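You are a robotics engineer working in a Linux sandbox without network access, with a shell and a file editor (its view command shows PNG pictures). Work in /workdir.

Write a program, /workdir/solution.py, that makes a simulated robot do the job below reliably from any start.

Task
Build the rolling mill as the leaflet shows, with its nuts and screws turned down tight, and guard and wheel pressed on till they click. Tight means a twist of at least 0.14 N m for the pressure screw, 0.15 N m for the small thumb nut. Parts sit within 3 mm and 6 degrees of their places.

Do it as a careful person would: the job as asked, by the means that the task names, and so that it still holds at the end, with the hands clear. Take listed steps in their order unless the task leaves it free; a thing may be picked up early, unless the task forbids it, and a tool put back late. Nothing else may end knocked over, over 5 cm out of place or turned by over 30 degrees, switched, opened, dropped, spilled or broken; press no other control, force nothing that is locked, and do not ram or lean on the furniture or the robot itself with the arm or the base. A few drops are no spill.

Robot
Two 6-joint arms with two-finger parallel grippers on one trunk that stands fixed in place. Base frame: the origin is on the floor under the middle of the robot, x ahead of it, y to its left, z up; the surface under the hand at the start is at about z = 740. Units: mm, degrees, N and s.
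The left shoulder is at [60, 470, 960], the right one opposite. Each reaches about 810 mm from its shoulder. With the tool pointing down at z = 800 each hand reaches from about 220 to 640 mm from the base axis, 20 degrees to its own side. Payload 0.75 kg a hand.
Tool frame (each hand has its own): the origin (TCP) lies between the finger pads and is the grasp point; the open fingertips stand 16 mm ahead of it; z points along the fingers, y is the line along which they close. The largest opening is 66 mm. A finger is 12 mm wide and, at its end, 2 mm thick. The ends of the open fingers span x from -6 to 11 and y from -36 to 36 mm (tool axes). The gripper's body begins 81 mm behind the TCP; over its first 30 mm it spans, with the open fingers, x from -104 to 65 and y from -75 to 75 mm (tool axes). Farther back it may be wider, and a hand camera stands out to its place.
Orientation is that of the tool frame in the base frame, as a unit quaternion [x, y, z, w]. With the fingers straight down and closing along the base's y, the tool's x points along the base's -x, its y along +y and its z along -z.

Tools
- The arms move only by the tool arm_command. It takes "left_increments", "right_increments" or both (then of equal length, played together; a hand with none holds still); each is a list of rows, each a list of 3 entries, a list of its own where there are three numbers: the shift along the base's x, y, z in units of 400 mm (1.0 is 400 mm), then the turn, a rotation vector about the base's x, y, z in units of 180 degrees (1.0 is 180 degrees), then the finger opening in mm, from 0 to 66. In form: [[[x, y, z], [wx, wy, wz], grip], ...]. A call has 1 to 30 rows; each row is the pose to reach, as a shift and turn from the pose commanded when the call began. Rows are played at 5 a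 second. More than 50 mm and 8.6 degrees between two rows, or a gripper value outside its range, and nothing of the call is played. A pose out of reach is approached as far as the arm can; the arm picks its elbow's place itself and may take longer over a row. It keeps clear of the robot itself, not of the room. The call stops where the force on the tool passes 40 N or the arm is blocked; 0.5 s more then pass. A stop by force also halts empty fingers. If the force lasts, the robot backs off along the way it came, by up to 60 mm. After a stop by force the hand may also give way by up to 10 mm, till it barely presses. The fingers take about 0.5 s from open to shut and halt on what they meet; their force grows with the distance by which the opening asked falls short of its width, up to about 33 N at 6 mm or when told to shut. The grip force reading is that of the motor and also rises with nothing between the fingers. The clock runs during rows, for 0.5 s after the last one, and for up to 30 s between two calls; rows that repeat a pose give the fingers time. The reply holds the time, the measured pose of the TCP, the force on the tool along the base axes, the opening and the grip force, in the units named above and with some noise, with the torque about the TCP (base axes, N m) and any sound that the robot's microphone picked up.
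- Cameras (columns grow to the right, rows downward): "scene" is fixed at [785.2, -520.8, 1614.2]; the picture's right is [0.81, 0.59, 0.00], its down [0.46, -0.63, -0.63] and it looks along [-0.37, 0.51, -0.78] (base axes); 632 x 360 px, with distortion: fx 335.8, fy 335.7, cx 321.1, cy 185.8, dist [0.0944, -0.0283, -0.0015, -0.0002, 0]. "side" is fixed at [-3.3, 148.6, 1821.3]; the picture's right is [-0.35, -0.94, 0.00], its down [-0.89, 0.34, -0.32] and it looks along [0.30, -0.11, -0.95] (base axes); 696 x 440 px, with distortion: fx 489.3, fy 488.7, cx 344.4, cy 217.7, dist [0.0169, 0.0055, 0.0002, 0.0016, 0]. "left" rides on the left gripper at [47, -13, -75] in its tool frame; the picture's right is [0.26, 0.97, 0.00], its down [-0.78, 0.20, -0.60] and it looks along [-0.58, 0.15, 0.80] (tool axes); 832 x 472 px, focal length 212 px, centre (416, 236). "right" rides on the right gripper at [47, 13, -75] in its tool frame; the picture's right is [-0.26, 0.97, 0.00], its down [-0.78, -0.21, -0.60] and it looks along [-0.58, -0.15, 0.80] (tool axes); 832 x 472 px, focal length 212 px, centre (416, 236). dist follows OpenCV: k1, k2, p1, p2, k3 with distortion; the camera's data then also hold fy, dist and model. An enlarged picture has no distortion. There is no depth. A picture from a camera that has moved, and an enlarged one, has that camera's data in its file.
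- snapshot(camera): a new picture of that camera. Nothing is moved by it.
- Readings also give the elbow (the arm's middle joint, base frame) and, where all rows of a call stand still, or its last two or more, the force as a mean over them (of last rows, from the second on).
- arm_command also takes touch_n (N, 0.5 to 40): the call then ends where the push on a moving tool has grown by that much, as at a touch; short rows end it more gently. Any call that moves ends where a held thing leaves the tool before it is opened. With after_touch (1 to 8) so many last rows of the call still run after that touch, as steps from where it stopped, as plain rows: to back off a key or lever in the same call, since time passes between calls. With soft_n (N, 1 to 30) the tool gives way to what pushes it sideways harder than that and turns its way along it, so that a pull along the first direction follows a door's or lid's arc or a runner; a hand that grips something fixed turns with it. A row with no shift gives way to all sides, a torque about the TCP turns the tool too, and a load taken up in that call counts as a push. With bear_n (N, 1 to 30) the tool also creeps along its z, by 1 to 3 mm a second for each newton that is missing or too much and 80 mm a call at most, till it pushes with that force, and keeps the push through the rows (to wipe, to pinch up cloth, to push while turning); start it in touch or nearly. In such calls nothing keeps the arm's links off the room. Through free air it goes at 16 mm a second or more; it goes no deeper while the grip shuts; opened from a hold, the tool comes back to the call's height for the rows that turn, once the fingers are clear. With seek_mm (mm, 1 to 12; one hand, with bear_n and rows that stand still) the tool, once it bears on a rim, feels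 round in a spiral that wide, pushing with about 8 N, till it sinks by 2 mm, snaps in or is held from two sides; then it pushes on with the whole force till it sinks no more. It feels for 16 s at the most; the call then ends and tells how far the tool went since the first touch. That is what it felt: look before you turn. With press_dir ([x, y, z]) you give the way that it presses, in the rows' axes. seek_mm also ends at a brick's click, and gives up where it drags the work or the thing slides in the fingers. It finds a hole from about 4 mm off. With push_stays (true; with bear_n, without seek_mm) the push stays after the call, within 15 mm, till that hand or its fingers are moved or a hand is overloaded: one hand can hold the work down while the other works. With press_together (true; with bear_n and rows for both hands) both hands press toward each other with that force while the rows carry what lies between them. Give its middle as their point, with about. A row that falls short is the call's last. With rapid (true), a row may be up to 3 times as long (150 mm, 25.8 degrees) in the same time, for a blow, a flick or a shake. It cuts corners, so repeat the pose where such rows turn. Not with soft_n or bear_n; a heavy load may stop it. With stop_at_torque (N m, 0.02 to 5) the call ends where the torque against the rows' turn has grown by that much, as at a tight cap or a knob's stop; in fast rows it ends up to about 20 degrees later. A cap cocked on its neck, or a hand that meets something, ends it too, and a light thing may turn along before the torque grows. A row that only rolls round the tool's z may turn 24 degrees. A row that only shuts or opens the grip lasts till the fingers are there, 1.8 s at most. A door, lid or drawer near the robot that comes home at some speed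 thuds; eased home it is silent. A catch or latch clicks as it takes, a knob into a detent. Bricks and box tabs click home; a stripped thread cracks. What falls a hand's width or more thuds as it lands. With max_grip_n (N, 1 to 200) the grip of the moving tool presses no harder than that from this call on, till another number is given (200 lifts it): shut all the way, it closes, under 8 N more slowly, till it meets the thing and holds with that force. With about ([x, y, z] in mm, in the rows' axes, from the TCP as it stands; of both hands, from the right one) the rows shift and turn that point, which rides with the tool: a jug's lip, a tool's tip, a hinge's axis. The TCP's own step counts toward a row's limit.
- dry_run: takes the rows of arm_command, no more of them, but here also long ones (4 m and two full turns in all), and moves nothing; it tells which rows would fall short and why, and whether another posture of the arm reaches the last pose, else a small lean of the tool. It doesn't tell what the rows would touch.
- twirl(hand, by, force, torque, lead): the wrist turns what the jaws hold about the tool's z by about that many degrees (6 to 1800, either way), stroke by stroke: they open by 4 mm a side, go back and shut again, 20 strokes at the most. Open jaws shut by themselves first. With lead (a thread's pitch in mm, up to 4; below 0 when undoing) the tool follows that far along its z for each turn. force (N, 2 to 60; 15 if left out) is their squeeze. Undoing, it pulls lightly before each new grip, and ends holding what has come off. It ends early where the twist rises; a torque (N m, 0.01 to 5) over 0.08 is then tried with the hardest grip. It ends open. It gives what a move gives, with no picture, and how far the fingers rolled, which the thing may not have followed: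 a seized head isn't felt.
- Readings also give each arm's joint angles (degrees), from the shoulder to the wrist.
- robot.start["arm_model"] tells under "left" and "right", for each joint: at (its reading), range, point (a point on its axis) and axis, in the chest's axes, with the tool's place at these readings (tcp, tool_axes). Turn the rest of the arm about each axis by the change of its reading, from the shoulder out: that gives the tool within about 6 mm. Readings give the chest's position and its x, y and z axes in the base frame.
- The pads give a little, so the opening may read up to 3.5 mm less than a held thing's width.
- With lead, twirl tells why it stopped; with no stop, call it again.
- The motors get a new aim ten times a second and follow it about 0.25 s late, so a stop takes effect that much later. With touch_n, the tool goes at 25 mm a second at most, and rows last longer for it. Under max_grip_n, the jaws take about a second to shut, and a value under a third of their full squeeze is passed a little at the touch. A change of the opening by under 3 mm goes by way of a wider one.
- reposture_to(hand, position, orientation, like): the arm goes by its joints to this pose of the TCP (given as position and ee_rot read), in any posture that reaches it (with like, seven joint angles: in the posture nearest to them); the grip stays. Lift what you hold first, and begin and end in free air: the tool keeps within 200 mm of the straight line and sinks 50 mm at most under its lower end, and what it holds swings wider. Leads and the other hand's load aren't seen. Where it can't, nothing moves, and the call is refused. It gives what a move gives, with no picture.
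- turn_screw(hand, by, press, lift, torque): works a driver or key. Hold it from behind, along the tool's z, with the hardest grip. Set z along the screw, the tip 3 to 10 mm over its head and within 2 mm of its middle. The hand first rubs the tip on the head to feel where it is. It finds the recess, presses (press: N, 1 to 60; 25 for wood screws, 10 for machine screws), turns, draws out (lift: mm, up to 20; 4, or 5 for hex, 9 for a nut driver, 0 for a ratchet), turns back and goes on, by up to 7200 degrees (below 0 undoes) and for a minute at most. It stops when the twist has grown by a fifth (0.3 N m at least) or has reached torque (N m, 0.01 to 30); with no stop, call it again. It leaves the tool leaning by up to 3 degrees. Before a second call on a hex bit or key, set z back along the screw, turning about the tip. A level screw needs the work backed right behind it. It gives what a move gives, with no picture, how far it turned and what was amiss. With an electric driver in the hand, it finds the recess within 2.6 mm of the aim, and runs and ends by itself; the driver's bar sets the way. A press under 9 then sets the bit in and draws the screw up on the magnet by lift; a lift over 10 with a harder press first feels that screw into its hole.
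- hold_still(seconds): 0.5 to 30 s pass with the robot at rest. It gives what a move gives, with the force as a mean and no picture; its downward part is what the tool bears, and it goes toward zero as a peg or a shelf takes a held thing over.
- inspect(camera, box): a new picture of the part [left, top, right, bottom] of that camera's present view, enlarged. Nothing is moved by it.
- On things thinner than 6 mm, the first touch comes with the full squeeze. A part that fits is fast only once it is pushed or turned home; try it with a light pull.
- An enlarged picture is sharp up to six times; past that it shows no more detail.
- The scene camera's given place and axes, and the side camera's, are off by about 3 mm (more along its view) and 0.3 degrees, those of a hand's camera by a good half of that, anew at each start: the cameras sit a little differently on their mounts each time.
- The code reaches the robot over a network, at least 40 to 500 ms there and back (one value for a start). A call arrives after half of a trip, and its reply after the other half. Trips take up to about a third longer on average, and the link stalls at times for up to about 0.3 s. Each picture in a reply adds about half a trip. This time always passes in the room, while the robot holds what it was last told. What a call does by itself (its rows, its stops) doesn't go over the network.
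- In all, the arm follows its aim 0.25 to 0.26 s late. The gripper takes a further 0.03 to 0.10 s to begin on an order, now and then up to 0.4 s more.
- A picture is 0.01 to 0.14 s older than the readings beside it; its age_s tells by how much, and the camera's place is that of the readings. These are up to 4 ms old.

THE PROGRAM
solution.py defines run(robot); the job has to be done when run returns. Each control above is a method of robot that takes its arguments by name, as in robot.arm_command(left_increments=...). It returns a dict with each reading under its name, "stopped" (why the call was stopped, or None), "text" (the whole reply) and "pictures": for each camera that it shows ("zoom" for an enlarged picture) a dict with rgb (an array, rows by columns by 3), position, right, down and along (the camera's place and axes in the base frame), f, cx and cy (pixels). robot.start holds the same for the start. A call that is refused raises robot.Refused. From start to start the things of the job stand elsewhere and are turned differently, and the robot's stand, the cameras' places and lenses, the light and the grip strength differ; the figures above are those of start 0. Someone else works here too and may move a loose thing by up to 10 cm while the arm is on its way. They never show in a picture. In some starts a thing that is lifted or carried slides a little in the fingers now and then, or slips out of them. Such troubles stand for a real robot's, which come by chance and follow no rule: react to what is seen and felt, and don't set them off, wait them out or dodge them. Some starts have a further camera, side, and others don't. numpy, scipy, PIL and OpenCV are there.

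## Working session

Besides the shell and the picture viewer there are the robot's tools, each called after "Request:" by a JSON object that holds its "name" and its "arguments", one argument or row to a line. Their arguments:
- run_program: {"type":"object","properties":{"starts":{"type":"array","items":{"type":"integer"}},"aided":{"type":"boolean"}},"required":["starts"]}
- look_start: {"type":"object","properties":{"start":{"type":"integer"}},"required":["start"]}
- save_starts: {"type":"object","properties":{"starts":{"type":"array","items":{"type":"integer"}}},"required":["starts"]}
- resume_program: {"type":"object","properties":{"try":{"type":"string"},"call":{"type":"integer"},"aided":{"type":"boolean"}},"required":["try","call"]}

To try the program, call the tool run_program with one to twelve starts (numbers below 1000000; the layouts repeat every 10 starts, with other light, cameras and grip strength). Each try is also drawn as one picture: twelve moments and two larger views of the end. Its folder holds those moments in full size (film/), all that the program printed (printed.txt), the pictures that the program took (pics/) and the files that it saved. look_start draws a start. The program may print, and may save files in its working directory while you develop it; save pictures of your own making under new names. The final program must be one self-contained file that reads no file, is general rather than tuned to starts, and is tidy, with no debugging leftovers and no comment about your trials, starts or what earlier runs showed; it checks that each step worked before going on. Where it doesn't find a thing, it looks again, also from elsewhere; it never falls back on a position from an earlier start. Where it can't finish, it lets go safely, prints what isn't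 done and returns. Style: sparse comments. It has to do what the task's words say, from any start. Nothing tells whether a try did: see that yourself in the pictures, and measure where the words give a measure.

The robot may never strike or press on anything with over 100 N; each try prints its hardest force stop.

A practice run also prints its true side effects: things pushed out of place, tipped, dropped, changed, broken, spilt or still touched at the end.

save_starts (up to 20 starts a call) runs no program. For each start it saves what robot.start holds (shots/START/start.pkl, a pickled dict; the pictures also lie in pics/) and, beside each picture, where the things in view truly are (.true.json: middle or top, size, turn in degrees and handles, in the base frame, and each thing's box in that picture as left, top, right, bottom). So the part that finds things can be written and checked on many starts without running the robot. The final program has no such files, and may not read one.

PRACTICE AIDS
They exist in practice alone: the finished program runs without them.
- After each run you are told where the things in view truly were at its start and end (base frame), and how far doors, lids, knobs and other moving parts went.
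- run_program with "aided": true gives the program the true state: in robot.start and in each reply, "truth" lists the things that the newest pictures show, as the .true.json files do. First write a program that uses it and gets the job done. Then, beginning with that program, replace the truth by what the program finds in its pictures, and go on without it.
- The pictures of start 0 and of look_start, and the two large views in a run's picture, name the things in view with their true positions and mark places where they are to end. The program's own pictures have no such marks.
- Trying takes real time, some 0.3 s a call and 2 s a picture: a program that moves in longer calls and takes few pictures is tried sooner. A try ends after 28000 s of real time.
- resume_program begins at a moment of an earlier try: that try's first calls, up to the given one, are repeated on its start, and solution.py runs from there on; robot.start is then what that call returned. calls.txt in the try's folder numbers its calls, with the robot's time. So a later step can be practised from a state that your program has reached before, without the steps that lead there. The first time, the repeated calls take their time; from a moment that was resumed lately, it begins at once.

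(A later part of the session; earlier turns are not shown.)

```bash
cd /workdir && wc src/*.py && cat src/00_head.py src/30_arm.py
```

```text
   101    368   2718 src/00_head.py
    96    524   4464 src/10_shape.py
   180    969   6361 src/12_models.py
    87    721   5599 src/14_kinds.py
   259   1517  12640 src/20_vision.py
   114    657   5202 src/25_finding.py
   308   1838  15188 src/30_arm.py
    63    359   3169 src/35_terrain.py
   150    866   7808 src/40_scene.py
   243   1517  13274 src/42_survey.py
   188   1441  10932 src/50_plan.py
   114    841   7029 src/55_haul.py
   504   3017  26643 src/60_work.py
    16     40    533 src/90_run.py
    59    445   3891 src/dev.py
  2482  15120 125451 total
"""Builds the rolling mill with two arms and their hand cameras (mm, degrees, N)."""
import collections
import contextlib
import copy
import functools
import itertools
import operator
import re

import cv2
import numpy as np
from scipy.optimize import least_squares
from scipy.spatial import ConvexHull, Delaunay, KDTree
from scipy.spatial.transform import Rotation

TABLE = 740.0
X, Y, Z = np.eye(3)
SIGNS = (1, -1)
norm, first = np.linalg.norm, operator.itemgetter(0)


class Trouble(Exception):
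    """A step did not work out."""


# ---------------------------------------------------------------- poses

def turn(axis, degrees):
    """Rotation about an axis as a 4x4 pose; a stack of them for an array of angles."""
    angles = np.radians(np.asarray(degrees, float))[..., None, None]
    k = np.zeros((4, 4))
    k[:3, :3] = np.cross(np.eye(3), unit(axis))
    return np.eye(4) + np.sin(angles) * k + (1 - np.cos(angles)) * (k @ k)


def shift(*offset):
    offset = np.asarray(offset[0] if len(offset) == 1 else offset, float)
    T = np.tile(np.eye(4), offset.shape[:-1] + (1, 1))
    T[..., :3, 3] = offset
    return T


def placed(T, position):
    T = np.array(T)
    T[..., :3, 3] = position
    return T


def inv(T):
    return np.linalg.inv(T)


def unit(v):
    v = np.asarray(v, float)
    return v / (norm(v, axis=-1, keepdims=True) + 1e-12)


def apply(T, points):
    moved = np.asarray(points, float) @ np.swapaxes(T[..., :3, :3], -1, -2)
    return moved + (T[..., None, :3, 3] if np.ndim(points) > 1 else T[..., :3, 3])


def angle(a, b):
    return np.degrees(np.arccos(np.clip((unit(a) * unit(b)).sum(-1), -1, 1)))


def swing(a, b):
    """The shortest rotation that takes direction a to b."""
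    axis = np.cross(a, b)
    if norm(axis) < 1e-9:
        axis = np.cross(a, X if abs(unit(a)[0]) < 0.9 else Y)
    return turn(axis, angle(a, b))


def alike(A, B):
    """Whether two attitudes differ by less than about 22 degrees."""
    return (A[..., :3, :3] * B[..., :3, :3]).sum((-1, -2)) > 2.85


def heading(T):
    return np.degrees(np.arctan2(T[1, 0], T[0, 0]))


def nudged(T, step, pivot=(0, 0, 0)):
    """T turned by step[:3] about its own point pivot and shifted by step[3:], in outer axes."""
    centre = apply(T, pivot)
    return shift(centre + step[3:]) @ turn(step[:3], norm(step[:3])) @ shift(-centre) @ T


def step_between(A, B, pivot=(0, 0, 0)):
    rotation = Rotation.from_matrix((B @ inv(A))[..., :3, :3]).as_rotvec(degrees=True)
    return np.concatenate([rotation, apply(B, pivot) - apply(A, pivot)], -1)


def blend(A, B, count):
    step = step_between(A, B)
    return np.array([nudged(A, step * k / count) for k in range(1, count + 1)])


DOWN = turn(Y, 180)


# ---------------------------------------------------------------- arms

UPPER, FORE, HAND = np.hypot(60, 300), 300.0, 200.0
CRANK = np.degrees(np.arctan2(60, 300))
LOWEST = np.array([-100, -60, 18, -160, 8, -173])
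HIGHEST = np.array([110, 69.5, 160, 160, 125, 173])
OPEN, SPIN = 66, 165
# The robot's own platform lies behind this x and under this z; these points of a hand must keep out of it,
# and within SIDEWAYS of the middle.
PLATFORM, SIDEWAYS = (205, 843), 670
HULL = np.concatenate([grid((-7, 11), 36, (16, 16), 99), grid(37, 57, (-50, -50), 120),
                       grid((-102, 38), 13, (-97, -97), 70), grid(20, 63, (-80, -80), 130),
                       grid(28, 28, (-200, -140), 99)])


def stiction(q):
    """How far a soft joint's command must lie ahead of it before it moves."""
    return np.array([0.13, 0.85 + 0.47 * np.sin(np.radians(q[1] + CRANK)), 0.44, 0.12, 0.23, 0.17])


def sag(q):
    return np.array([0, 0.9 + 0.9 * np.sin(np.radians(q[1] + CRANK)), 0.35, 0, 0, 0])


def lead(q, slack):
    return slack * stiction(q) - sag(q)


def send(moves, rest=0, **options):
    """Plays the commands of one arm or of both together; False if they are cut short."""
    count = max(map(len, moves.values())) + rest
    for chunk in np.array_split(np.arange(count), -(-count // 21)):
        rows = {arm.name + '_increments': arm.rows(np.take(aims, chunk, 0, mode='clip')) for arm, aims in moves.items()}
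        reply = next(iter(moves)).robot.arm_command(**rows, **options)
        for arm in moves:
            arm.read(reply)
            trace(arm, 'play', len(chunk))  # DEV
        if reply['stopped']:
            for arm in moves:
                arm.halted()
        if reply['stopped'] or 'out of reach' in reply['text']:
            for arm in moves:
                arm.adrift = True
            return False
    return True


class Arm:
    """Joint vectors are as read; poses are true ones, with the joints' offsets taken in."""

    def __init__(self, robot, name):
        self.robot, self.name = robot, name
        self.sign = 1 if name == 'right' else -1
        self.shoulder = np.array([60, -470 * self.sign, 960.0])
        self.errors, self.clicked, self.adrift = np.zeros(12), False, False
        self.read(robot.start)
        self.given_mount = inv(self.fk(self.q)) @ camera_pose(robot.start['pictures'][name])
        self.grip, self.table_hue = OPEN, None
        self.bound_for, self.mishaps = self.pose, []
        self.slack, self.trim = np.zeros(6), np.zeros(6)
        self.want, self.aim = self.q, self.q - (0, 0.45, 0.18, 0, 0.07, 0)

    def fk(self, q):
        q = np.moveaxis(np.asarray(q), -1, 0)
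        s = self.sign
        return (shift(self.shoulder) @ turn(Z, s * q[0]) @ turn(Y, q[1]) @ shift(60, 0, 300)
                @ turn(Y, q[2]) @ shift(0, 0, FORE) @ turn(Z, s * q[3]) @ turn(Y, q[4])
                @ turn(Z, s * q[5]) @ shift(0, 0, HAND))

    def wrist(self, T):
        return T[..., :3, 3] - HAND * T[..., :3, 2] - self.shoulder

    def ik(self, T):
        x, y, z = np.moveaxis(self.wrist(T), -1, 0)
        d = np.sqrt(x * x + y * y + z * z)
        bearing, lean = np.degrees([np.arctan2(y, x), np.arctan2(np.hypot(x, y), z)])
        upper, fore = (lean + s * np.degrees(np.arccos(np.clip((a * a + d * d - b * b) / (2 * a * d), -1, 1)))
                       for s, a, b in ((-1, UPPER, FORE), (1, FORE, UPPER)))
        M = turn(Y, -fore) @ turn(Z, -bearing) @ T
        roll, bend, spin = np.degrees([np.arctan2(M[..., 1, 2], M[..., 0, 2]),
                                       np.arccos(np.clip(M[..., 2, 2], -1, 1)),
                                       np.arctan2(M[..., 2, 1], -M[..., 2, 0])])
        s = self.sign
        return np.stack([s * bearing, upper - CRANK, fore - upper + CRANK, s * roll, bend, s * spin], -1)

    def joints(self, T):
        return self.ik(T) - self.errors[:6]

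    def strain(self, T, reserve=4):
        """What a pose costs: rising toward a stretched arm, infinite without that reserve in each joint."""
        stretch = np.maximum(norm(self.wrist(T), axis=-1) - 555, 0)
        near = stretch < 44 - 1.5 * reserve
        q, cost = self.joints(T[near]), np.full(near.shape, np.inf)
        bent = (np.maximum(35 - q[:, 4], 0) / 15) ** 2 + (q[:, 3] / 90) ** 2 + (q[:, 5] / 150) ** 4
        able = ((q > LOWEST + reserve) & (q < HIGHEST - reserve)).all(1)
        (x, y, z), hemmed = T[near][:, :3, 3].T, np.zeros(len(q))
        tight = able & ((x < 400) & (z < 900) | (abs(y) > 420))
        hull = apply(self.fk(q[tight]), HULL)
        out = abs(hull[..., 1]).max(1, initial=0) - SIDEWAYS
        able[tight] = ~(hull[..., ::2] < PLATFORM).all(2).any(1) & (out < 0)
        hemmed[tight] = (np.maximum(out + 70, 0) / 30) ** 2
        cost[near] = np.where(able, (stretch[near] / 22) ** 2 + bent + hemmed, np.inf)
        return cost

    def true_poses(self, q, errors=None):
        """The tool's pose and the camera's."""
        errors = self.errors if errors is None else errors
        tool = self.fk(q + errors[:6])
        return tool, tool @ nudged(self.given_mount, errors[6:])

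    @property
    def pose(self):
        return self.fk(self.q + self.errors[:6])

    @property
    def camera(self):
        return self.true_poses(self.q)[1]

    @property
    def goal(self):
        return self.fk(self.want + self.errors[:6])

    def read(self, reply):
        T = shift(reply[self.name + '_position'])
        T[:3, :3] = Rotation.from_quat(reply[self.name + '_ee_rot']).as_matrix()
        self.q, self.gap = self.ik(T), reply[self.name + '_finger_gap']
        self.force, self.torque = np.array([reply[self.name + '_ft_force'], reply[self.name + '_torque']])
        self.reply = reply
        for sound in re.findall(r'\b(snap|click|pop)', ' '.join(re.findall('heard:.*', reply['text']))):
            self.clicked = sound != 'pop'

    def aims(self, path, degrees=8.2):
        """The commands for some joint vectors: each joint is led by its stiction the way that it moves."""
        aims = [self.aim]
        for q in path:
            self.slack = np.clip(self.slack + (q - self.want) / 0.12, -1, 1)
            self.want = np.array(q)
            aim = np.clip(self.want + self.trim + lead(q, self.slack), LOWEST, HIGHEST)
            step = step_between(self.fk(aims[-1]), self.fk(aim))
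            count = int(max(norm(step[:3]) / degrees, norm(step[3:]) / 47)) + 1
            aims += list(np.linspace(aims[-1], aim, count + 1)[1:])
        return aims[1:]

    def rows(self, aims):
        steps = step_between(self.fk(self.aim), self.fk(aims))
        self.aim = aims[-1]
        return [[(s[3:] / 400).tolist(), (s[:3] / 180).tolist(), float(self.grip)] for s in steps]

    def halted(self):
        """After a stop, the robot's command is the pose that it reads."""
        self.aim, self.want, self.trim = self.q, self.q, np.zeros(6)
        self.slack = np.clip(sag(self.q) / stiction(self.q), -1, 1)

    def play(self, path, rest=0, **options):
        return send({self: self.aims(path)}, rest, **options)

    def settle(self):
        """In free air: after a move was cut short, or with the arm well off its goal, its command is set anew."""
        miss = step_between(self.goal, self.pose)
        if self.adrift or norm(miss[:3]) > 3 or norm(miss[3:]) > 12:
            self.adrift = False
            self.aim = np.clip(self.want + lead(self.want, self.slack), LOWEST, HIGHEST)
            T = self.fk(self.aim)
            try:
                self.read(self.robot.reposture_to(
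                    hand=self.name, position=T[:3, 3].tolist(), like=list(self.reply[self.name + '_joint angles']),
                    orientation=Rotation.from_matrix(T[:3, :3]).as_quat().tolist()))
            except self.robot.Refused as refusal:
                raise Trouble(f'the {self.name} arm cannot go there: {refusal}') from None
            log('  settle', miss, step_between(self.goal, self.pose), self.reply['clock'])  # DEV

    def slopes(self, pivot):
        """How the pose, about a point of the tool, changes with each joint."""
        return step_between(self.pose, self.fk(self.q + self.errors[:6] + np.eye(6) * 0.1), pivot).T * 10

    def straight(self, A, B, pace=20.0):
        step = step_between(A, B)
        return self.joints(blend(A, B, int(max(norm(step[:3]) / 6, norm(step[3:]) / pace)) + 1))

    def line(self, T, pace=20.0, rest=0, **options):
        return self.play(self.straight(self.goal, T, pace), rest, **options)

    def sweep(self, A, B):
        """Joint vectors from A to B, with a soft start and end."""
        path = np.linspace(self.joints(A), self.joints(B), 41)
        steps = step_between(self.fk(path[:-1]), self.fk(path[1:]))
        rows = np.maximum(norm(steps[:, :3], axis=1) / 7.2, norm(steps[:, 3:], axis=1) / 38)
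        rows = np.r_[0, np.cumsum(rows)]
        speeds = np.minimum(0.35 + 0.35 * np.arange(int(rows[-1]) + 3), 1)
        at = np.cumsum(np.minimum(speeds, speeds[::-1]))
        return np.transpose([np.interp(at / at[-1] * rows[-1], rows, q) for q in path.T])

    def raised(self, T, z):
        """T lifted to z, and drawn toward the shoulder as far as the reach demands."""
        T = shift(0, 0, max(z - T[2, 3], 0)) @ T
        wrist = self.wrist(T)
        room = np.sqrt(max(max(585, min(norm(wrist), 590)) ** 2 - wrist[2] ** 2, 0))
        return shift(*unit(wrist[:2]) * min(room - norm(wrist[:2]), 0), 0) @ T

    def steer(self, way, pivot):
        """Trims, in free air, for what the soft joints fall short by; sideways with the light wrist."""
        slopes, across = self.slopes(pivot)[3:], np.eye(3) - np.outer(way, way)
        short = self.want - self.q
        change = short * (0.35, 0.35, 0.35, 0, 0, 0.7)
        sideways = across @ slopes[:, 3:5]
        change[3:5] = 0.7 * np.linalg.solve(sideways.T @ sideways + np.eye(2), sideways.T @ slopes @ (short - change))
        self.trim = self.trim + change

    def creep(self, T, way, pivot=PAD, stride=5.0, within=1.2):
        """Goes to T in short strides, steering before each; False where it is held up."""
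        poses = blend(self.goal, T, int(norm(step_between(self.goal, T)[3:]) / stride) + 1)
        for k, pose in enumerate(poses, 1):
            for _ in range(4):
                self.steer(way, pivot)
                if not self.play([self.joints(pose)], rest=1):
                    return False
                miss = step_between(self.pose, self.goal, pivot)[3:]
                log('    creep', step_between(self.goal, self.pose, pivot), self.force)  # DEV
                if miss @ way < 4 if k < len(poses) else miss @ way < 2.5 and norm(np.cross(miss, way)) < within:
                    break
            if miss @ way > 4:
                return False
        return True

    def home_in(self, pivot):
        """In free air: brings a tool that has drifted back onto its goal."""
        for attempt in range(4):
            miss = step_between(self.pose, self.goal, pivot)[3:]
            if norm(miss[:2]) < 2 and abs(miss[2]) < 2:
                break
            log('    home', miss)  # DEV
            short = (self.want - self.q)[:3]
            self.slack[:3] = np.sign(short) * (abs(short) > 0.12)
            if attempt:
                self.steer(Z, pivot)
            self.play([self.want], rest=1)

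    def aside(self, offsets, pivot):
        """The bends of the wrist that shift a point of the tool by those offsets, as far as they can."""
        bends = np.zeros((len(offsets), 6))
        slopes = self.slopes(pivot)[3:, 3:5]
        bends[:, 3:5] = offsets @ slopes @ np.linalg.inv(slopes.T @ slopes + 0.3 * np.eye(2))
        return bends

    def wiggle(self, way, pivot):
        """Circles a point of the tool across way, wider and wider, and comes back to the middle."""
        across = unit(np.cross(way, self.goal[:3, 1] + self.goal[:3, 0] / 2))
        offsets = apply(turn(way, np.arange(15) * 60), across) * np.r_[np.linspace(1, 3, 14), 0][:, None]
        self.play(self.want + self.aside(offsets, pivot), rest=1)

    def press(self, way, reach):
        """Bears on, harder step by step, till something clicks."""
        for _ in range(0, reach, 2):
            if self.clicked or not self.line(shift(2 * way) @ self.goal, 2.1, rest=1):
                break
            log('    press', step_between(self.goal, self.pose), self.force, self.gap)  # DEV
        return self.clicked

    def relax(self):
        """Takes the strain off the joints where they stand."""
        self.want, self.slack, self.trim = self.q, np.zeros(6), np.zeros(6)
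        self.play([self.q], rest=1)

    def roll(self, spin, T, pivot, pace=24.0, **options):
        """Turns the last joint to that angle, clockwise from behind, with the pivot kept where T has it."""
        path = np.tile(self.joints(T), (int(abs(self.sign * spin - self.want[5]) / pace) + 1, 1))
        path[:, 5] = np.linspace(self.want[5], self.sign * spin, len(path) + 1)[1:]
        path += self.aside(apply(T, pivot) - apply(self.fk(path + self.errors[:6]), pivot), (0, 0, pivot[2]))
        self.want, self.slack = np.r_[path[0, :3], self.want[3:]], self.slack * (0, 0, 0, 1, 1, 1)
        return send({self: self.aims(path, 25.2)}, rapid=True, **options)

    def jaws(self, opening):
        self.grip = float(np.clip(opening, 0, OPEN))
        send({self: [self.aim]})

    def snapshot(self):
        return View(self.robot.snapshot(camera=self.name)['pictures'][self.name], self)

    def zoom(self, pixels):
        """An enlarged picture of what the given pixels of the whole view span."""
        low, high = np.clip(pixels.min(0), 0, (832, 472)), np.clip(pixels.max(0), 0, (832, 472))
        size = np.array([832, 472]) * np.clip(((high - low) / (832, 472)).max(), 1 / 6, 0.9)
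        corner = np.clip((low + high - size) / 2, 0, (832, 472) - size)
        box = [int(v) for v in (*corner, *(corner + size))]
        return View(self.robot.inspect(camera=self.name, box=box)['pictures']['zoom'], self)

    def pixels(self, points):
        local = apply(inv(self.camera), points)
        return np.array([416, 236]) + 212 * local[:, :2] / np.maximum(local[:, 2:], 5)

    def sees(self, points):
        tool, camera = self.true_poses(self.q)
        hidden = finger_shape(round(self.gap)).hides(apply(inv(tool), points), apply(inv(tool), camera[:3, 3]))
        return ~hidden & (abs(self.pixels(points) - (416, 236)) < (410, 230)).all(1)

    def close_up(self, shape, T, margin=4.0):
        corners = apply(T, shape.corners)
        pixels = self.pixels(corners)
        slack = margin * 212 / norm(corners.mean(0) - self.camera[:3, 3]) + 2
        return self.zoom(np.r_[pixels - slack, pixels + slack])

    def viewpoints(self, point, distance):
        """Tool poses that have the point in the open part of the camera's view."""
        attitudes = (turn(Z, np.arange(0, 360, 20))[:, None, None] @ turn(Y, [1, 12, 24, 36, 48])[:, None]
                     @ DOWN @ turn(Z, np.arange(0, 360, 30))).reshape(-1, 4, 4)
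        return shift(point) @ attitudes @ shift(-self.given_mount[:3, 3] - distance * unit((-0.08, 0, 1)))
```

```bash
cd /workdir && cat src/60_work.py | head -520
```

```text
# ---------------------------------------------------------------- handling

class Load:
    """A part in a hand; hold is its pose in the tool's axes."""

    def __init__(self, arm, part, hold, width):
        self.arm, self.part, self.hold, self.width = arm, part, hold, width
        self.kind, self.shape, self.origin = part.kind, part.kind.shape, part.pose

    @property
    def pose(self):
        return self.arm.pose @ self.hold

    @property
    def points(self):
        return apply(self.hold, self.shape.corners)

    @property
    def held(self):
        return -5 < self.arm.gap - self.width < 2.5

    def check(self):
        if not self.held:
            raise Trouble(f'the {self.kind.name} is not in the fingers')

    def measure(self, others):
        """Finds how the part really sits between the pads: it may have slid or swung there."""
        self.check()
        kind, shape, view = self.kind, self.shape, self.arm.close_up(self.shape, self.pose, 9)
        axes, self.part.pose = np.kron(np.eye(2), view.tool[:3, :3]), view.tool @ self.hold
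        prior = axes @ np.diag(np.array([0.7, 4, 0.7, 3, 1, 2.5]) ** -2) @ axes.T
        fit = Fit(shape, self.part.pose, [view], 4, others, prior)
        if fit.score < 0.85 * kind.clearest or norm(step_between(self.part.pose, fit.pose)[:3]) > 3:
            slips = itertools.product((0, 9, -9, 20, -20), ((0, 0), (0, 6), (6, 2), (-6, 2)))
            starts = [shift(x, 0, z) @ about(PAD + 8 * Z, turn(Y, slant)) @ self.hold for slant, (x, z) in slips]
            fits = [fit] + [Fit(shape, view.tool @ hold, [view], 5, others, prior) for hold in starts]
            mask, in_sight = colours(view)[kind.colour], 0.8 * max(fit.seen, 0.1)
            fit = max(fits, key=lambda f: likeness(kind, f, view, mask, others, in_sight) + 0.02 * (f is fits[0]))
        fit, self.part.lead = righted(kind, fit, view, others, self.part.belief(fit.pose))
        log('  held', self.kind.name, fit.score, fit.seen, step_between(self.hold, inv(view.tool) @ fit.pose, self.shape.centre), self.arm.gap)  # DEV
        show(view, [(self.shape, fit.pose)], others)  # DEV
        self.hold, self.part.pose = inv(view.tool) @ fit.pose, fit.pose


# How far to the sides of the aim a part is tried in turn: along the camera's view, and across it.
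RETRIES = (0, 0), (0, 0), (1.2, 0), (-1.2, 0), (0, 1), (0, -1), (2.2, 0)


class Fitter:
    def __init__(self, robot):
        self.robot, self.scene = robot, Scene(robot)
        self.planner, self.load = Planner(self.scene), None
        self.fitted, self.clicked, self.hauls = {}, False, 0
        _F.append(self)  # DEV

    def standoff(self, arm, tool, terrain, distance=45):
        """A pose behind the given one from which the open hand can look at the work."""
        for rise in range(0, 100, 10):
            T = arm.raised(tool @ shift(0, 0, -distance), tool[2, 3] - distance * tool[2, 2] + rise)
            if terrain.room(T, hand_points(OPEN), 10) > 8:
                break
        return T

    def approach(self, arm, part, onward):
        """Looks at a part from behind the grasp that suits both how it lies and the onward costs."""
        scene, kind, seen_from = self.scene, part.kind, None
        for attempt in range(6):
            terrain, pose = scene.terrain([part]), scene.bedded(part)
            choices = [pickings(arm, kind, pose, terrain)]
            if seen_from is not None:
                choices.append(pickings(arm, kind, pose, terrain, near=seen_from))
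            costs = np.array([holds.cost + kind.grasps[2] + onward - (2 + attempt) * k for k, holds in enumerate(choices)])
            stay, k = np.unravel_index(costs.argmin(), costs.shape)
            if costs[stay, k] == np.inf:
                break
            holds = choices[stay]
            tool = part.pose @ inv(pose) @ holds.tool[k]
            if stay:
                log('pick', arm.name, kind.name, part.middle, 'cost', holds.cost[k], kind.grasps[2][k], onward[k], 'tilt', angle(tool[:3, 2], -Z), 'open', holds.opening[k], kind.grasps[1][k], 'askew', holds.askew, 'lead', part.lead)  # DEV
                return tool, kind.grasps[1][k], holds.opening[k], holds.askew
            scene.travel(arm, self.standoff(arm, tool, scene.terrain()), opening=OPEN, rest=3)
            if not scene.examine(arm, part):
                scene.lose(part)
                raise Trouble(f'the {kind.name} is not where it was')
            scene.review(arm, part)
            seen_from = tool if attempt or scene.make_sure(arm, part) else None
        raise Trouble(f'there is no grasp for the {kind.name}')

    def pick(self, arm, part, onward):
        tool, width, opening, askew = self.approach(arm, part, onward)
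        way, arm.grip = tool[:3, 2], opening
        depth = 16 - apply(inv(tool) @ part.pose, part.kind.shape.corners)[:, 2].min()
        before = shift(-way * (min(depth, 22) + 12)) @ tool
        arm.line(before, 10, rest=2)
        if not arm.creep(tool, way, PAD + 10 * Z, 7):
            arm.line(before, 8, rest=1)
            raise Trouble(f'the hand met something by the {part.kind.name}')
        hold = inv(arm.pose) @ about(apply(tool, PAD), turn(Z, askew)) @ part.pose
        load = Load(arm, part, shift(0, -(inv(arm.pose) @ tool)[1, 3], 0) @ hold, width)
        arm.jaws(0)
        log('  gap', arm.gap, arm.force)  # DEV
        if not load.held:
            self.let_go(arm, max(opening, arm.gap + 6))
            raise Trouble(f'the fingers have missed the {part.kind.name}')
        self.load = load
        arm.line(shift(part.way_out) @ arm.goal, 8, rest=1)
        load.check()
        part.way_out = 40 * Z
        return load

    def let_go(self, arm, opening, back=35, way=None):
        arm.jaws(opening)
        self.load = None
        arm.line(shift(-back * (arm.goal[:3, 2] if way is None else way)) @ arm.goal, 9, rest=2)

    def set_down(self, load, pose):
        arm, part, scene = load.arm, load.part, self.scene
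        terrain = scene.terrain([part])
        for height in (22, 14):
            holds = Holds(arm, load.kind, pose, terrain, load=load)
            if holds.cost[0] == np.inf:
                raise Trouble(f'the {load.kind.name} cannot be put down as it is held')
            if height > 20:
                scene.travel(arm, shift(0, 0, height) @ holds.tool[0], load.points, terrain, rest=3)
                load.measure(scene.things([part], boards=False))
        arm.line(shift(0, 0, height) @ holds.tool[0], 8, rest=1)
        if arm.creep(shift(0, 0, 3) @ holds.tool[0], -Z, load.hold[:3, 3], 6):
            arm.line(shift(0, 0, -6) @ arm.goal, 3, rest=1)
        log('set down', load.kind.name, step_between(holds.tool[0], arm.pose), arm.force)  # DEV
        if arm.pose[2, 3] > holds.tool[0, 2, 3] + 7:
            raise Trouble(f'something is in the way of putting the {load.kind.name} down')
        load.check()
        part.pose = load.pose
        self.let_go(arm, holds.opening[0])
        arm.jaws(OPEN)
        if not scene.examine(arm, part, 8):
            scene.lose(part)
            scene.track()

    def hover(self, load, seat):
        """Carries a part to just short of its seat; the seat's twin that it takes, and how it is let go."""
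        arm, scene = load.arm, self.scene
        terrain = scene.terrain([load.part])
        for _ in range(3):
            holds, before = self.planner.at_seat(arm, seat, terrain, load=load), load.hold
            if holds.cost[0] == np.inf:
                break
            T = scene.frame @ seat.short(seat.travel + 18) @ holds.twin[0] @ inv(load.hold)
            scene.travel(arm, T, load.points, terrain, rest=3)
            load.measure(scene.things([load.part], boards=False))
            if norm(step_between(before, load.hold, load.shape.centre)) < 6:
                return holds.twin[0], holds.opening[0], holds.early[0]
        raise Trouble(f'the {load.kind.name} cannot be fitted as it is held')

    def aim(self, load, seat, twin):
        """Measures part and frame in one camera; the tool's pose with the part seated, and the way in."""
        load.part.pose = load.pose
        mouth = apply(seat.short(seat.entry - 5), load.shape.centre * (1, 1, 0) + grid(28, 40, 12, 99))
        frame = self.scene.sight_frame(load.arm, mouth)
        return frame @ seat.pose @ twin @ inv(load.hold), frame[:3, :3] @ seat.way

    def engage(self, load, seat, twin, depth):
        """Brings the part to its seat's mouth and in by depth; tries again where it lands on the rim."""
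        arm, others = load.arm, self.scene.things([load.part], boards=False)

        def inside():
            log('  engage', seat.kind.name, along, across, 'in', seat.entry - (tool - arm.pose)[:3, 3] @ way, 'of', depth, step_between(tool, arm.pose, foot)[3:] @ np.c_[np.cross(side, way), side], arm.force)  # DEV
            return seat.entry - (tool - arm.pose)[:3, 3] @ way > depth - 3

        for along, across in RETRIES:
            tool, way = self.aim(load, seat, twin)
            foot = load.hold[:3, 3]
            side = unit(np.cross(way, apply(tool, foot) - apply(tool, arm.given_mount[:3, 3])))
            offset = along * np.cross(side, way) + across * side
            if seat.kind is GUARD:
                offset = 1.5 * (offset - self.scene.frame[:3, 0])
            if arm.creep(shift(offset - way * (seat.entry + 2.5)) @ tool, way, foot, within=0.7):
                arm.line(shift(way * (depth + 4)) @ arm.goal, 3, rest=1)
                if not inside():
                    arm.wiggle(way, foot)
            if inside():
                return tool, way
            left = (tool - arm.pose)[:3, 3] @ way
            arm.line(shift(-way * (max(left, seat.entry) + 14)) @ tool, 6, rest=3)
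            arm.settle()
            load.measure(others)
        raise Trouble(f'the {seat.kind.name} does not go in')

    def insert(self, load, seat):
        """Puts a part into its seat, or onto its thread, and lets go of it."""
        arm, part, kind = load.arm, load.part, seat.kind
        twin, opening, early = self.hover(load, seat)
        arm.clicked, rest = False, early + seat.thread
        tool, way = self.engage(load, seat, twin, min(9, seat.entry - rest))
        arm.line(shift(way * (2 * (not early) - rest)) @ tool, 6, rest=2)
        if kind in SNAPPING:
            arm.press(way, 16 if kind is GUARD else 4)
            arm.relax()
        short = step_between(load.pose, tool @ load.hold)[3:] @ way
        log('  in', kind.name, 'early', early, 'short', short, step_between(tool, arm.pose, load.hold[:3, 3]), arm.force, arm.clicked)  # DEV
        if load.held and (short > rest + 7 or kind is GUARD and not arm.clicked):
            arm.line(shift(-way * (seat.travel + 12)) @ tool, 6)
            raise Trouble(f'the {kind.name} does not go home')
        back = np.clip(seat.travel + 20, 45, 80) - 20 * bool(seat.thread)
        self.let_go(arm, opening, back, None if kind is WHEEL else way)
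        part.seat, part.quality, self.fitted[seat], self.clicked = seat.pose @ twin, 2, part, arm.clicked
        part.pose = self.scene.frame @ part.seat
        arm.jaws(OPEN)
        if kind is GUARD and not arm.clicked:
            self.unseat(seat)

    def sight_seated(self, arm, seat):
        """The frame's pose in this hand's camera, and the fit of the part in a seat, slid along its way in."""
        scene, part, shape = self.scene, self.fitted[seat], seat.kind.shape
        frame = scene.sight_frame(arm, apply(part.seat, shape.centre + grid(30, 40, 20, 99)))
        others = [(FRAME, frame)] + [(p.kind.shape, frame @ p.seat) for p in self.fitted.values() if p is not part]
        view = arm.close_up(shape, frame @ shift(-6 * seat.way) @ part.seat, 14)
        loose = abs(seat.way) + X * (seat.kind in (LONG, SHORT))
        axes = np.kron(np.eye(2), frame[:3, :3])
        prior = axes @ np.diag(np.r_[0.3, 0.3, 0.3, 8 * (1 - loose)]) @ axes.T
        fits = [Fit(shape, frame @ shift(-rise * seat.way) @ part.seat, [view], 3.5, others, prior)
                for rise in np.arange(0, min(seat.entry, 20) + 5, 4)]
        fit = max(fits, key=lambda fit: fit.score * (fit.seen > 0.2))
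        show(view, [(shape, fit.pose)], others)  # DEV
        log('gauge', seat.kind.name, np.array([f.score for f in fits]), fit.seen, step_between(part.seat, inv(frame) @ fit.pose, shape.centre), 'ray', angle(fit.pose[:3, 3] - view.pose[:3, 3], -Z))  # DEV
        return frame, fit

    def gauge(self, seat, most):
        """The frame's pose, and how far the part of a seat stands proud; it is loose again if by more than most."""
        scene, part, arm, centre = self.scene, self.fitted[seat], self.scene.busy, seat.kind.shape.centre
        middle, way = apply(scene.frame @ part.seat, centre), scene.frame[:3, :3] @ seat.way
        rays, best = [way], 0
        for attempt in range(4):
            if attempt and not scene.look(arm, middle, 135 + seat.kind.shape.radius, unlike=rays):
                break
            rays.append(middle - arm.camera[:3, 3])
            if not attempt and (angle(rays[-1], way) < 12 or not arm.sees(middle[None]).all()):
                continue
            frame, fit = self.sight_seated(arm, seat)
            height = -step_between(part.seat, inv(frame) @ fit.pose, centre)[3:] @ seat.way
            clear = fit.score * (fit.seen > 0.2) / seat.kind.clearest
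            if clear > (0.55 if attempt else 0.65) and -5 < height < most:
                return frame, height
            if clear > best:
                best, part.pose = clear, fit.pose
        self.unseat(seat)

    def unseat(self, seat):
        log('UNSEAT', seat.kind.name)  # DEV
        part = self.fitted.pop(seat)
        part.seat, part.quality, part.lead = None, 0.6, 0.0
        part.way_out = -self.scene.frame[:3, :3] @ seat.way * (seat.travel + 15)
        raise Trouble(f'the {seat.kind.name} is not in its place')

    def wind_down(self, seat):
        """Turns a nut or screw on its thread with the wrist, grip after grip, till it is tight."""
        scene, part, width = self.scene, self.fitted[seat], seat.kind.pinches[0][1]
        grips, opening = wind_grips(seat.kind), width + 12
        above = scene.frame @ seat.short(seat.entry + 20) @ grips
        arm = min(scene.arms, key=lambda arm: arm.strain(above, 0).min() + (arm is not scene.busy))
        k = abs(arm.joints(above)[:, 5] - arm.want[5]).argmin()
        scene.travel(arm, above[k], opening=opening + 10, rest=3)
        frame, height = self.gauge(seat, seat.entry - 1.5)
        if norm(arm.goal - above[k]) > 1:
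            scene.travel(arm, above[k], opening=opening + 10, rest=3)
        tool, snug, arm.grip = frame @ seat.pose @ grips[k], False, opening
        def say(what): log('  ', what, arm.reply['clock'], 'q7', arm.q[5], 'gap', arm.gap, 'F', arm.force, 'T', arm.torque[2], 'off', step_between(tool, arm.pose, AXLE)[3:], 'lag', (arm.want - arm.q)[5])  # DEV
        arm.creep(shift(0, 0, height) @ tool, -Z, AXLE, 9, 2)
        for stroke in range(int(height) + 6):
            arm.roll(-SPIN, shift(0, 0, height) @ tool, AXLE)
            arm.home_in(AXLE)
            arm.jaws(0)
            if not Load(arm, part, None, width).held:
                break
            if snug and self.tighten(arm, shift(0, 0, height) @ tool):
                self.let_go(arm, opening, 35)
                arm.jaws(OPEN)
                return self.confirm_down(seat)
            height = max(min(height, seat.thread + 1) - 1, 0)
            snug = not arm.roll(SPIN, shift(0, 0, height - 5 * (stroke == 0)) @ tool, AXLE, stop_at_torque=0.11)
            say(f'stroke {height:.1f}')  # DEV
            arm.jaws(opening)
            arm.settle()
        self.let_go(arm, opening, 40)
        raise Trouble(f'the {seat.kind.name} does not get tight')

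    def tighten(self, arm, T):
        """Turns on slowly; True once the twist is well over that asked for, or all that the pads can pass on."""
        twists = [0.0] * 3
        for spin in range(7, 200, 7):
            arm.roll(spin - SPIN, T, AXLE, 3, rest=2)
            twists.append(-arm.torque @ T[:3, 2])
            tight = min(twists[-2:]) > 0.3 or min(twists[-4:]) > 0.19
            if tight or spin > 70 and max(twists[-3:]) < 0.15:
                break
        log('   twists', np.array(twists[3:]))  # DEV
        return tight

    def confirm_down(self, seat):
        if self.gauge(seat, seat.entry)[1] > 4:
            raise Trouble(f'the {seat.kind.name} has jammed on its way down')

    def press_wheel(self, seat):
        """Presses on the hub with both fingertips."""
        scene = self.scene
        terrain, pushes = scene.terrain([p for p in scene.parts if p.kind in (WHEEL, LONG)]), seat.pose @ HUB_PUSHES
        tools, out = scene.frame @ pushes, shift(scene.frame[:3, 0] * 30)
        steep = np.where(terrain.room(tools, hand_points(HUB_GAP), 6) > 5, 5 * tools[:, 2, 2], np.inf)
        costs = [arm.strain(tools) + arm.strain(out @ tools) + steep
                 + (np.maximum(norm(arm.wrist(tools), axis=1) - 480, 0) / 40) ** 2 for arm in scene.arms]
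        side, k = np.unravel_index(np.argmin(costs), (2, len(tools)))
        log('press wheel', side, k, np.min(costs, 1), tools[k][:3, 2])  # DEV
        if costs[side][k] == np.inf:
            raise Trouble('no hand gets at the hub of the wheel')
        arm = scene.arms[side]
        for _ in range(2):
            scene.travel(arm, out @ tools[k], opening=HUB_GAP, rest=3)
            frame = scene.sight_frame(arm, grid((40, 95), 45, (20, 110), 99))
            tool, way, arm.clicked = frame @ pushes[k], frame[:3, :3] @ seat.way, False
            arm.creep(shift(-way * 10) @ tool, way, (0, 0, 16))
            arm.line(tool, 3, rest=1)
            arm.press(way, 20)
            log('  pressed', step_between(tool, arm.pose), arm.force, arm.clicked)  # DEV
            arm.line(out @ tool, 8, rest=2)
            if arm.clicked:
                return
            arm.jaws(OPEN)
            self.gauge(seat, seat.entry)
        self.unseat(seat)

    def fetch(self, seat):
        """Brings a part for the seat into a hand that can fit it."""
        scene, planner = self.scene, self.planner
        for _ in range(6):
            if all(part.seat is not None for part in scene.parts if part.kind is seat.kind):
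                scene.seek([seat.kind])
            scene.weed()
            loose = [part for part in scene.parts if part.kind is seat.kind and part.seat is None]
            if not loose:
                raise Trouble(f'a {seat.kind.name} was not found')
            loose = [part for part in loose if norm(part.way_out - 40 * Z)] or loose
            cost, arm, end, part = min(((*planner.route(part, seat), part) for part in loose), key=first)
            if cost == np.inf:
                for part in loose:
                    self.make_room(part)
                break
            terrain = scene.terrain([part])
            log('route', seat.kind.name, cost, arm.name, 'seat' if end is seat else end[:3, 3], arm.reply['clock'])  # DEV
            if end is seat:
                return self.pick(arm, part, planner.at_seat(arm, seat, terrain).cost)
            self.set_down(self.pick(arm, part, Holds(arm, part.kind, end, terrain).cost), end)
        raise Trouble(f'there is no way to bring a {seat.kind.name} to its place')

    def make_room(self, part):
        """Takes a closer look at a part that no hand gets at, and moves a neighbour that is in the way."""
        scene = self.scene

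        def effort(*but):
            terrain = scene.terrain([part, *but])
            return min(pickings(arm, part.kind, scene.bedded(part), terrain).cost.min() for arm in scene.arms)

        arm = min(scene.arms, key=lambda arm: norm(part.middle - arm.shoulder))
        if part not in scene.parts or not scene.look(arm, part.middle, 150 + part.kind.shape.radius):
            return
        if not scene.examine(arm, part):
            return scene.lose(part)
        scene.review(arm, part)
        for other in [p for p in scene.parts if p is not part and p.seat is None and p.kind.steady]:
            if norm(other.middle - part.middle) < 130 and effort(other) < effort() - 3:
                return self.clear_away(other, np.r_[part.middle[:2], TABLE] + grid(50, 50, (0, 0), 25))

    def clear_away(self, part, keep_clear, frame=None):
        seat = next(seat for seat in SEATS if seat.kind is part.kind and seat not in self.fitted)
        cost, arm, end = self.planner.route(part, seat, keep_clear, frame)
        if cost == np.inf:
            raise Trouble(f'the {part.kind.name} cannot be moved out of the way')
        self.set_down(self.pick(arm, part, Holds(arm, part.kind, end, self.scene.terrain([part])).cost), end)

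    def recover(self):
        """Gets the hand clear and empty after some trouble, and finds what has gone astray."""
        scene, load, arm = self.scene, self.load, self.scene.busy
        if load and not load.held:
            load.part.pose, self.load = load.pose, None
            scene.lose(load.part)
        if arm:
            arm.mishaps.append(arm.bound_for)
            for _ in range(2):
                if arm.line(arm.raised(arm.goal, min(arm.goal[2, 3] + 40, TABLE + 260)), 10, rest=3):
                    break
            arm.settle()
        if scene.unsure:
            free = [arm for arm in scene.arms if not self.load or arm is not self.load.arm]
            scene.find_frame(max(free, key=lambda arm: arm is scene.busy), [scene.frame[:2, 3], *FRAME_SPOTS])
        if self.load:
            self.put_aside(self.load)
        scene.track()

    def put_aside(self, load):
        """Sets a part down as it rests best, or back where it was, or else as it happens to be held."""
        kind, terrain, planner = load.kind, self.scene.terrain([load.part]), self.planner
        origin = [load.origin] * bool(norm((load.origin - self.scene.frame)[:2, 3]) > 110)
        anyhow = [(placed(DOWN @ load.hold, 0), 360)]
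        for stops in (planner.stops(kind, terrain) + origin, planner.stops(kind, terrain, depth=4),
                      planner.stops(kind, terrain, rests=anyhow)):
            costs = [Holds(load.arm, kind, T, terrain, load=load).cost[0] + norm((T - load.pose)[:3, 3]) / 100
                     - 9 * (T is load.origin and kind in (LONG, SHORT)) for T in stops]
            if min(costs, default=np.inf) < np.inf:
                return self.set_down(load, stops[np.argmin(costs)])
        raise Trouble(f'there is no place to put the {kind.name} down')

    def persist(self, step, *details):
        """Does a step, anew each time that it goes wrong."""
        for attempt in range(8):
            try:
                if attempt:
                    self.recover()
                step(*details)
            except (Trouble, self.robot.Refused, np.linalg.LinAlgError) as trouble:
                log('TROUBLE', trouble)  # DEV
                last = trouble
            else:
                for arm in self.scene.arms:
                    arm.mishaps.clear()
                return
        raise Trouble(last)

    def fit(self, seat):
        if seat not in self.fitted:
            self.insert(self.fetch(seat), seat)
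        if seat.thread:
            self.wind_down(seat)
        elif seat.kind not in SNAPPING:
            self.gauge(seat, 3.5)
        elif not self.clicked:
            self.press_wheel(seat)

    def bring_frame_near(self):
        self.scene.weed()
        while self.hauls < 4 and (haul := self.planner.haul(5 + 9 * self.hauls)):
            swept = np.r_[haul.swept, apply(haul.end, FRAME_RIM * 1.3)]
            for part in haul.in_way:
                self.clear_away(part, swept[swept[:, 2] < TABLE + 2 * part.kind.shape.radius + 15], haul.end)
            self.haul(haul)
            self.hauls += 1

    def haul(self, haul):
        """Both hands take a post and slide the frame along the table: it is too heavy for one."""
        scene, holds = self.scene, {}
        try:
            for arm, grip in sorted(zip(scene.arms, haul.grips), key=lambda hand: hand[0] is not scene.busy):
                scene.busy = arm
                scene.travel(arm, self.standoff(arm, scene.frame @ grip, scene.terrain()), opening=OPEN, rest=3)
                tool, arm.grip = scene.sight_frame(arm, grip[:3, 3] + grid(45, 45, 40, 99)) @ grip, 44
                holds[arm] = inv(tool) @ scene.frame
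                arm.line(tool @ shift(0, 0, -38), 10, rest=2)
                if not arm.creep(tool, tool[:3, 2], stride=11, within=2):
                    raise Trouble('the hand met something by the frame')
                arm.jaws(0)
                log('  gap', arm.gap, arm.force)  # DEV
            self.slide(holds, haul.end)
        finally:
            for arm in holds:
                arm.relax()
            for arm in holds:
                self.let_go(arm, 44, 45)
            last = scene.busy
            scene.park(next((arm for arm in holds if arm is not last), None))
            scene.busy = last
        last.jaws(OPEN)
        scene.refind_frame(last)

    def slide(self, holds, end):
        """Moves the gripped frame till the hands, which trail their commands, have it at end."""
        scene, frame = self.scene, self.scene.frame
        for _ in range(4):
            count = int(norm(step_between(frame, end) / [2.5, 2.5, 2.5, 4, 4, 4]))
            if not count:
                break
            moves = blend(frame, end, count + 1) @ inv(frame)
            paths = {arm: arm.joints(moves @ arm.goal) for arm in holds}
            send({arm: arm.aims(path) for arm, path in paths.items()})
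            frame = levelled(sum(arm.pose @ hold for arm, hold in holds.items()) / 2)
            log('   haul', step_between(end, frame), *[(step_between(arm.goal, arm.pose), arm.force, arm.gap) for arm in holds])  # DEV
            if min(arm.gap for arm in holds) < 12:
                break
        scene.frames.append(frame)

    def get_bearings(self):
        """Finds the frame, works out from it how each arm truly stands, and surveys the table."""
        scene = self.scene
        for arm in scene.arms:
            scene.park(arm)
        for arm in scene.arms:
            scene.find_frame(arm, [T[:2, 3] for T in scene.frames[-1:]] + list(FRAME_SPOTS), moved=not scene.frames)
            scene.calibrate(arm)
        scene.survey()

    def leave(self):
        """Ends with the hands empty and clear of the work."""
        if self.load:
            self.persist(self.recover)
        self.persist(lambda: self.scene.park(self.scene.busy))
```

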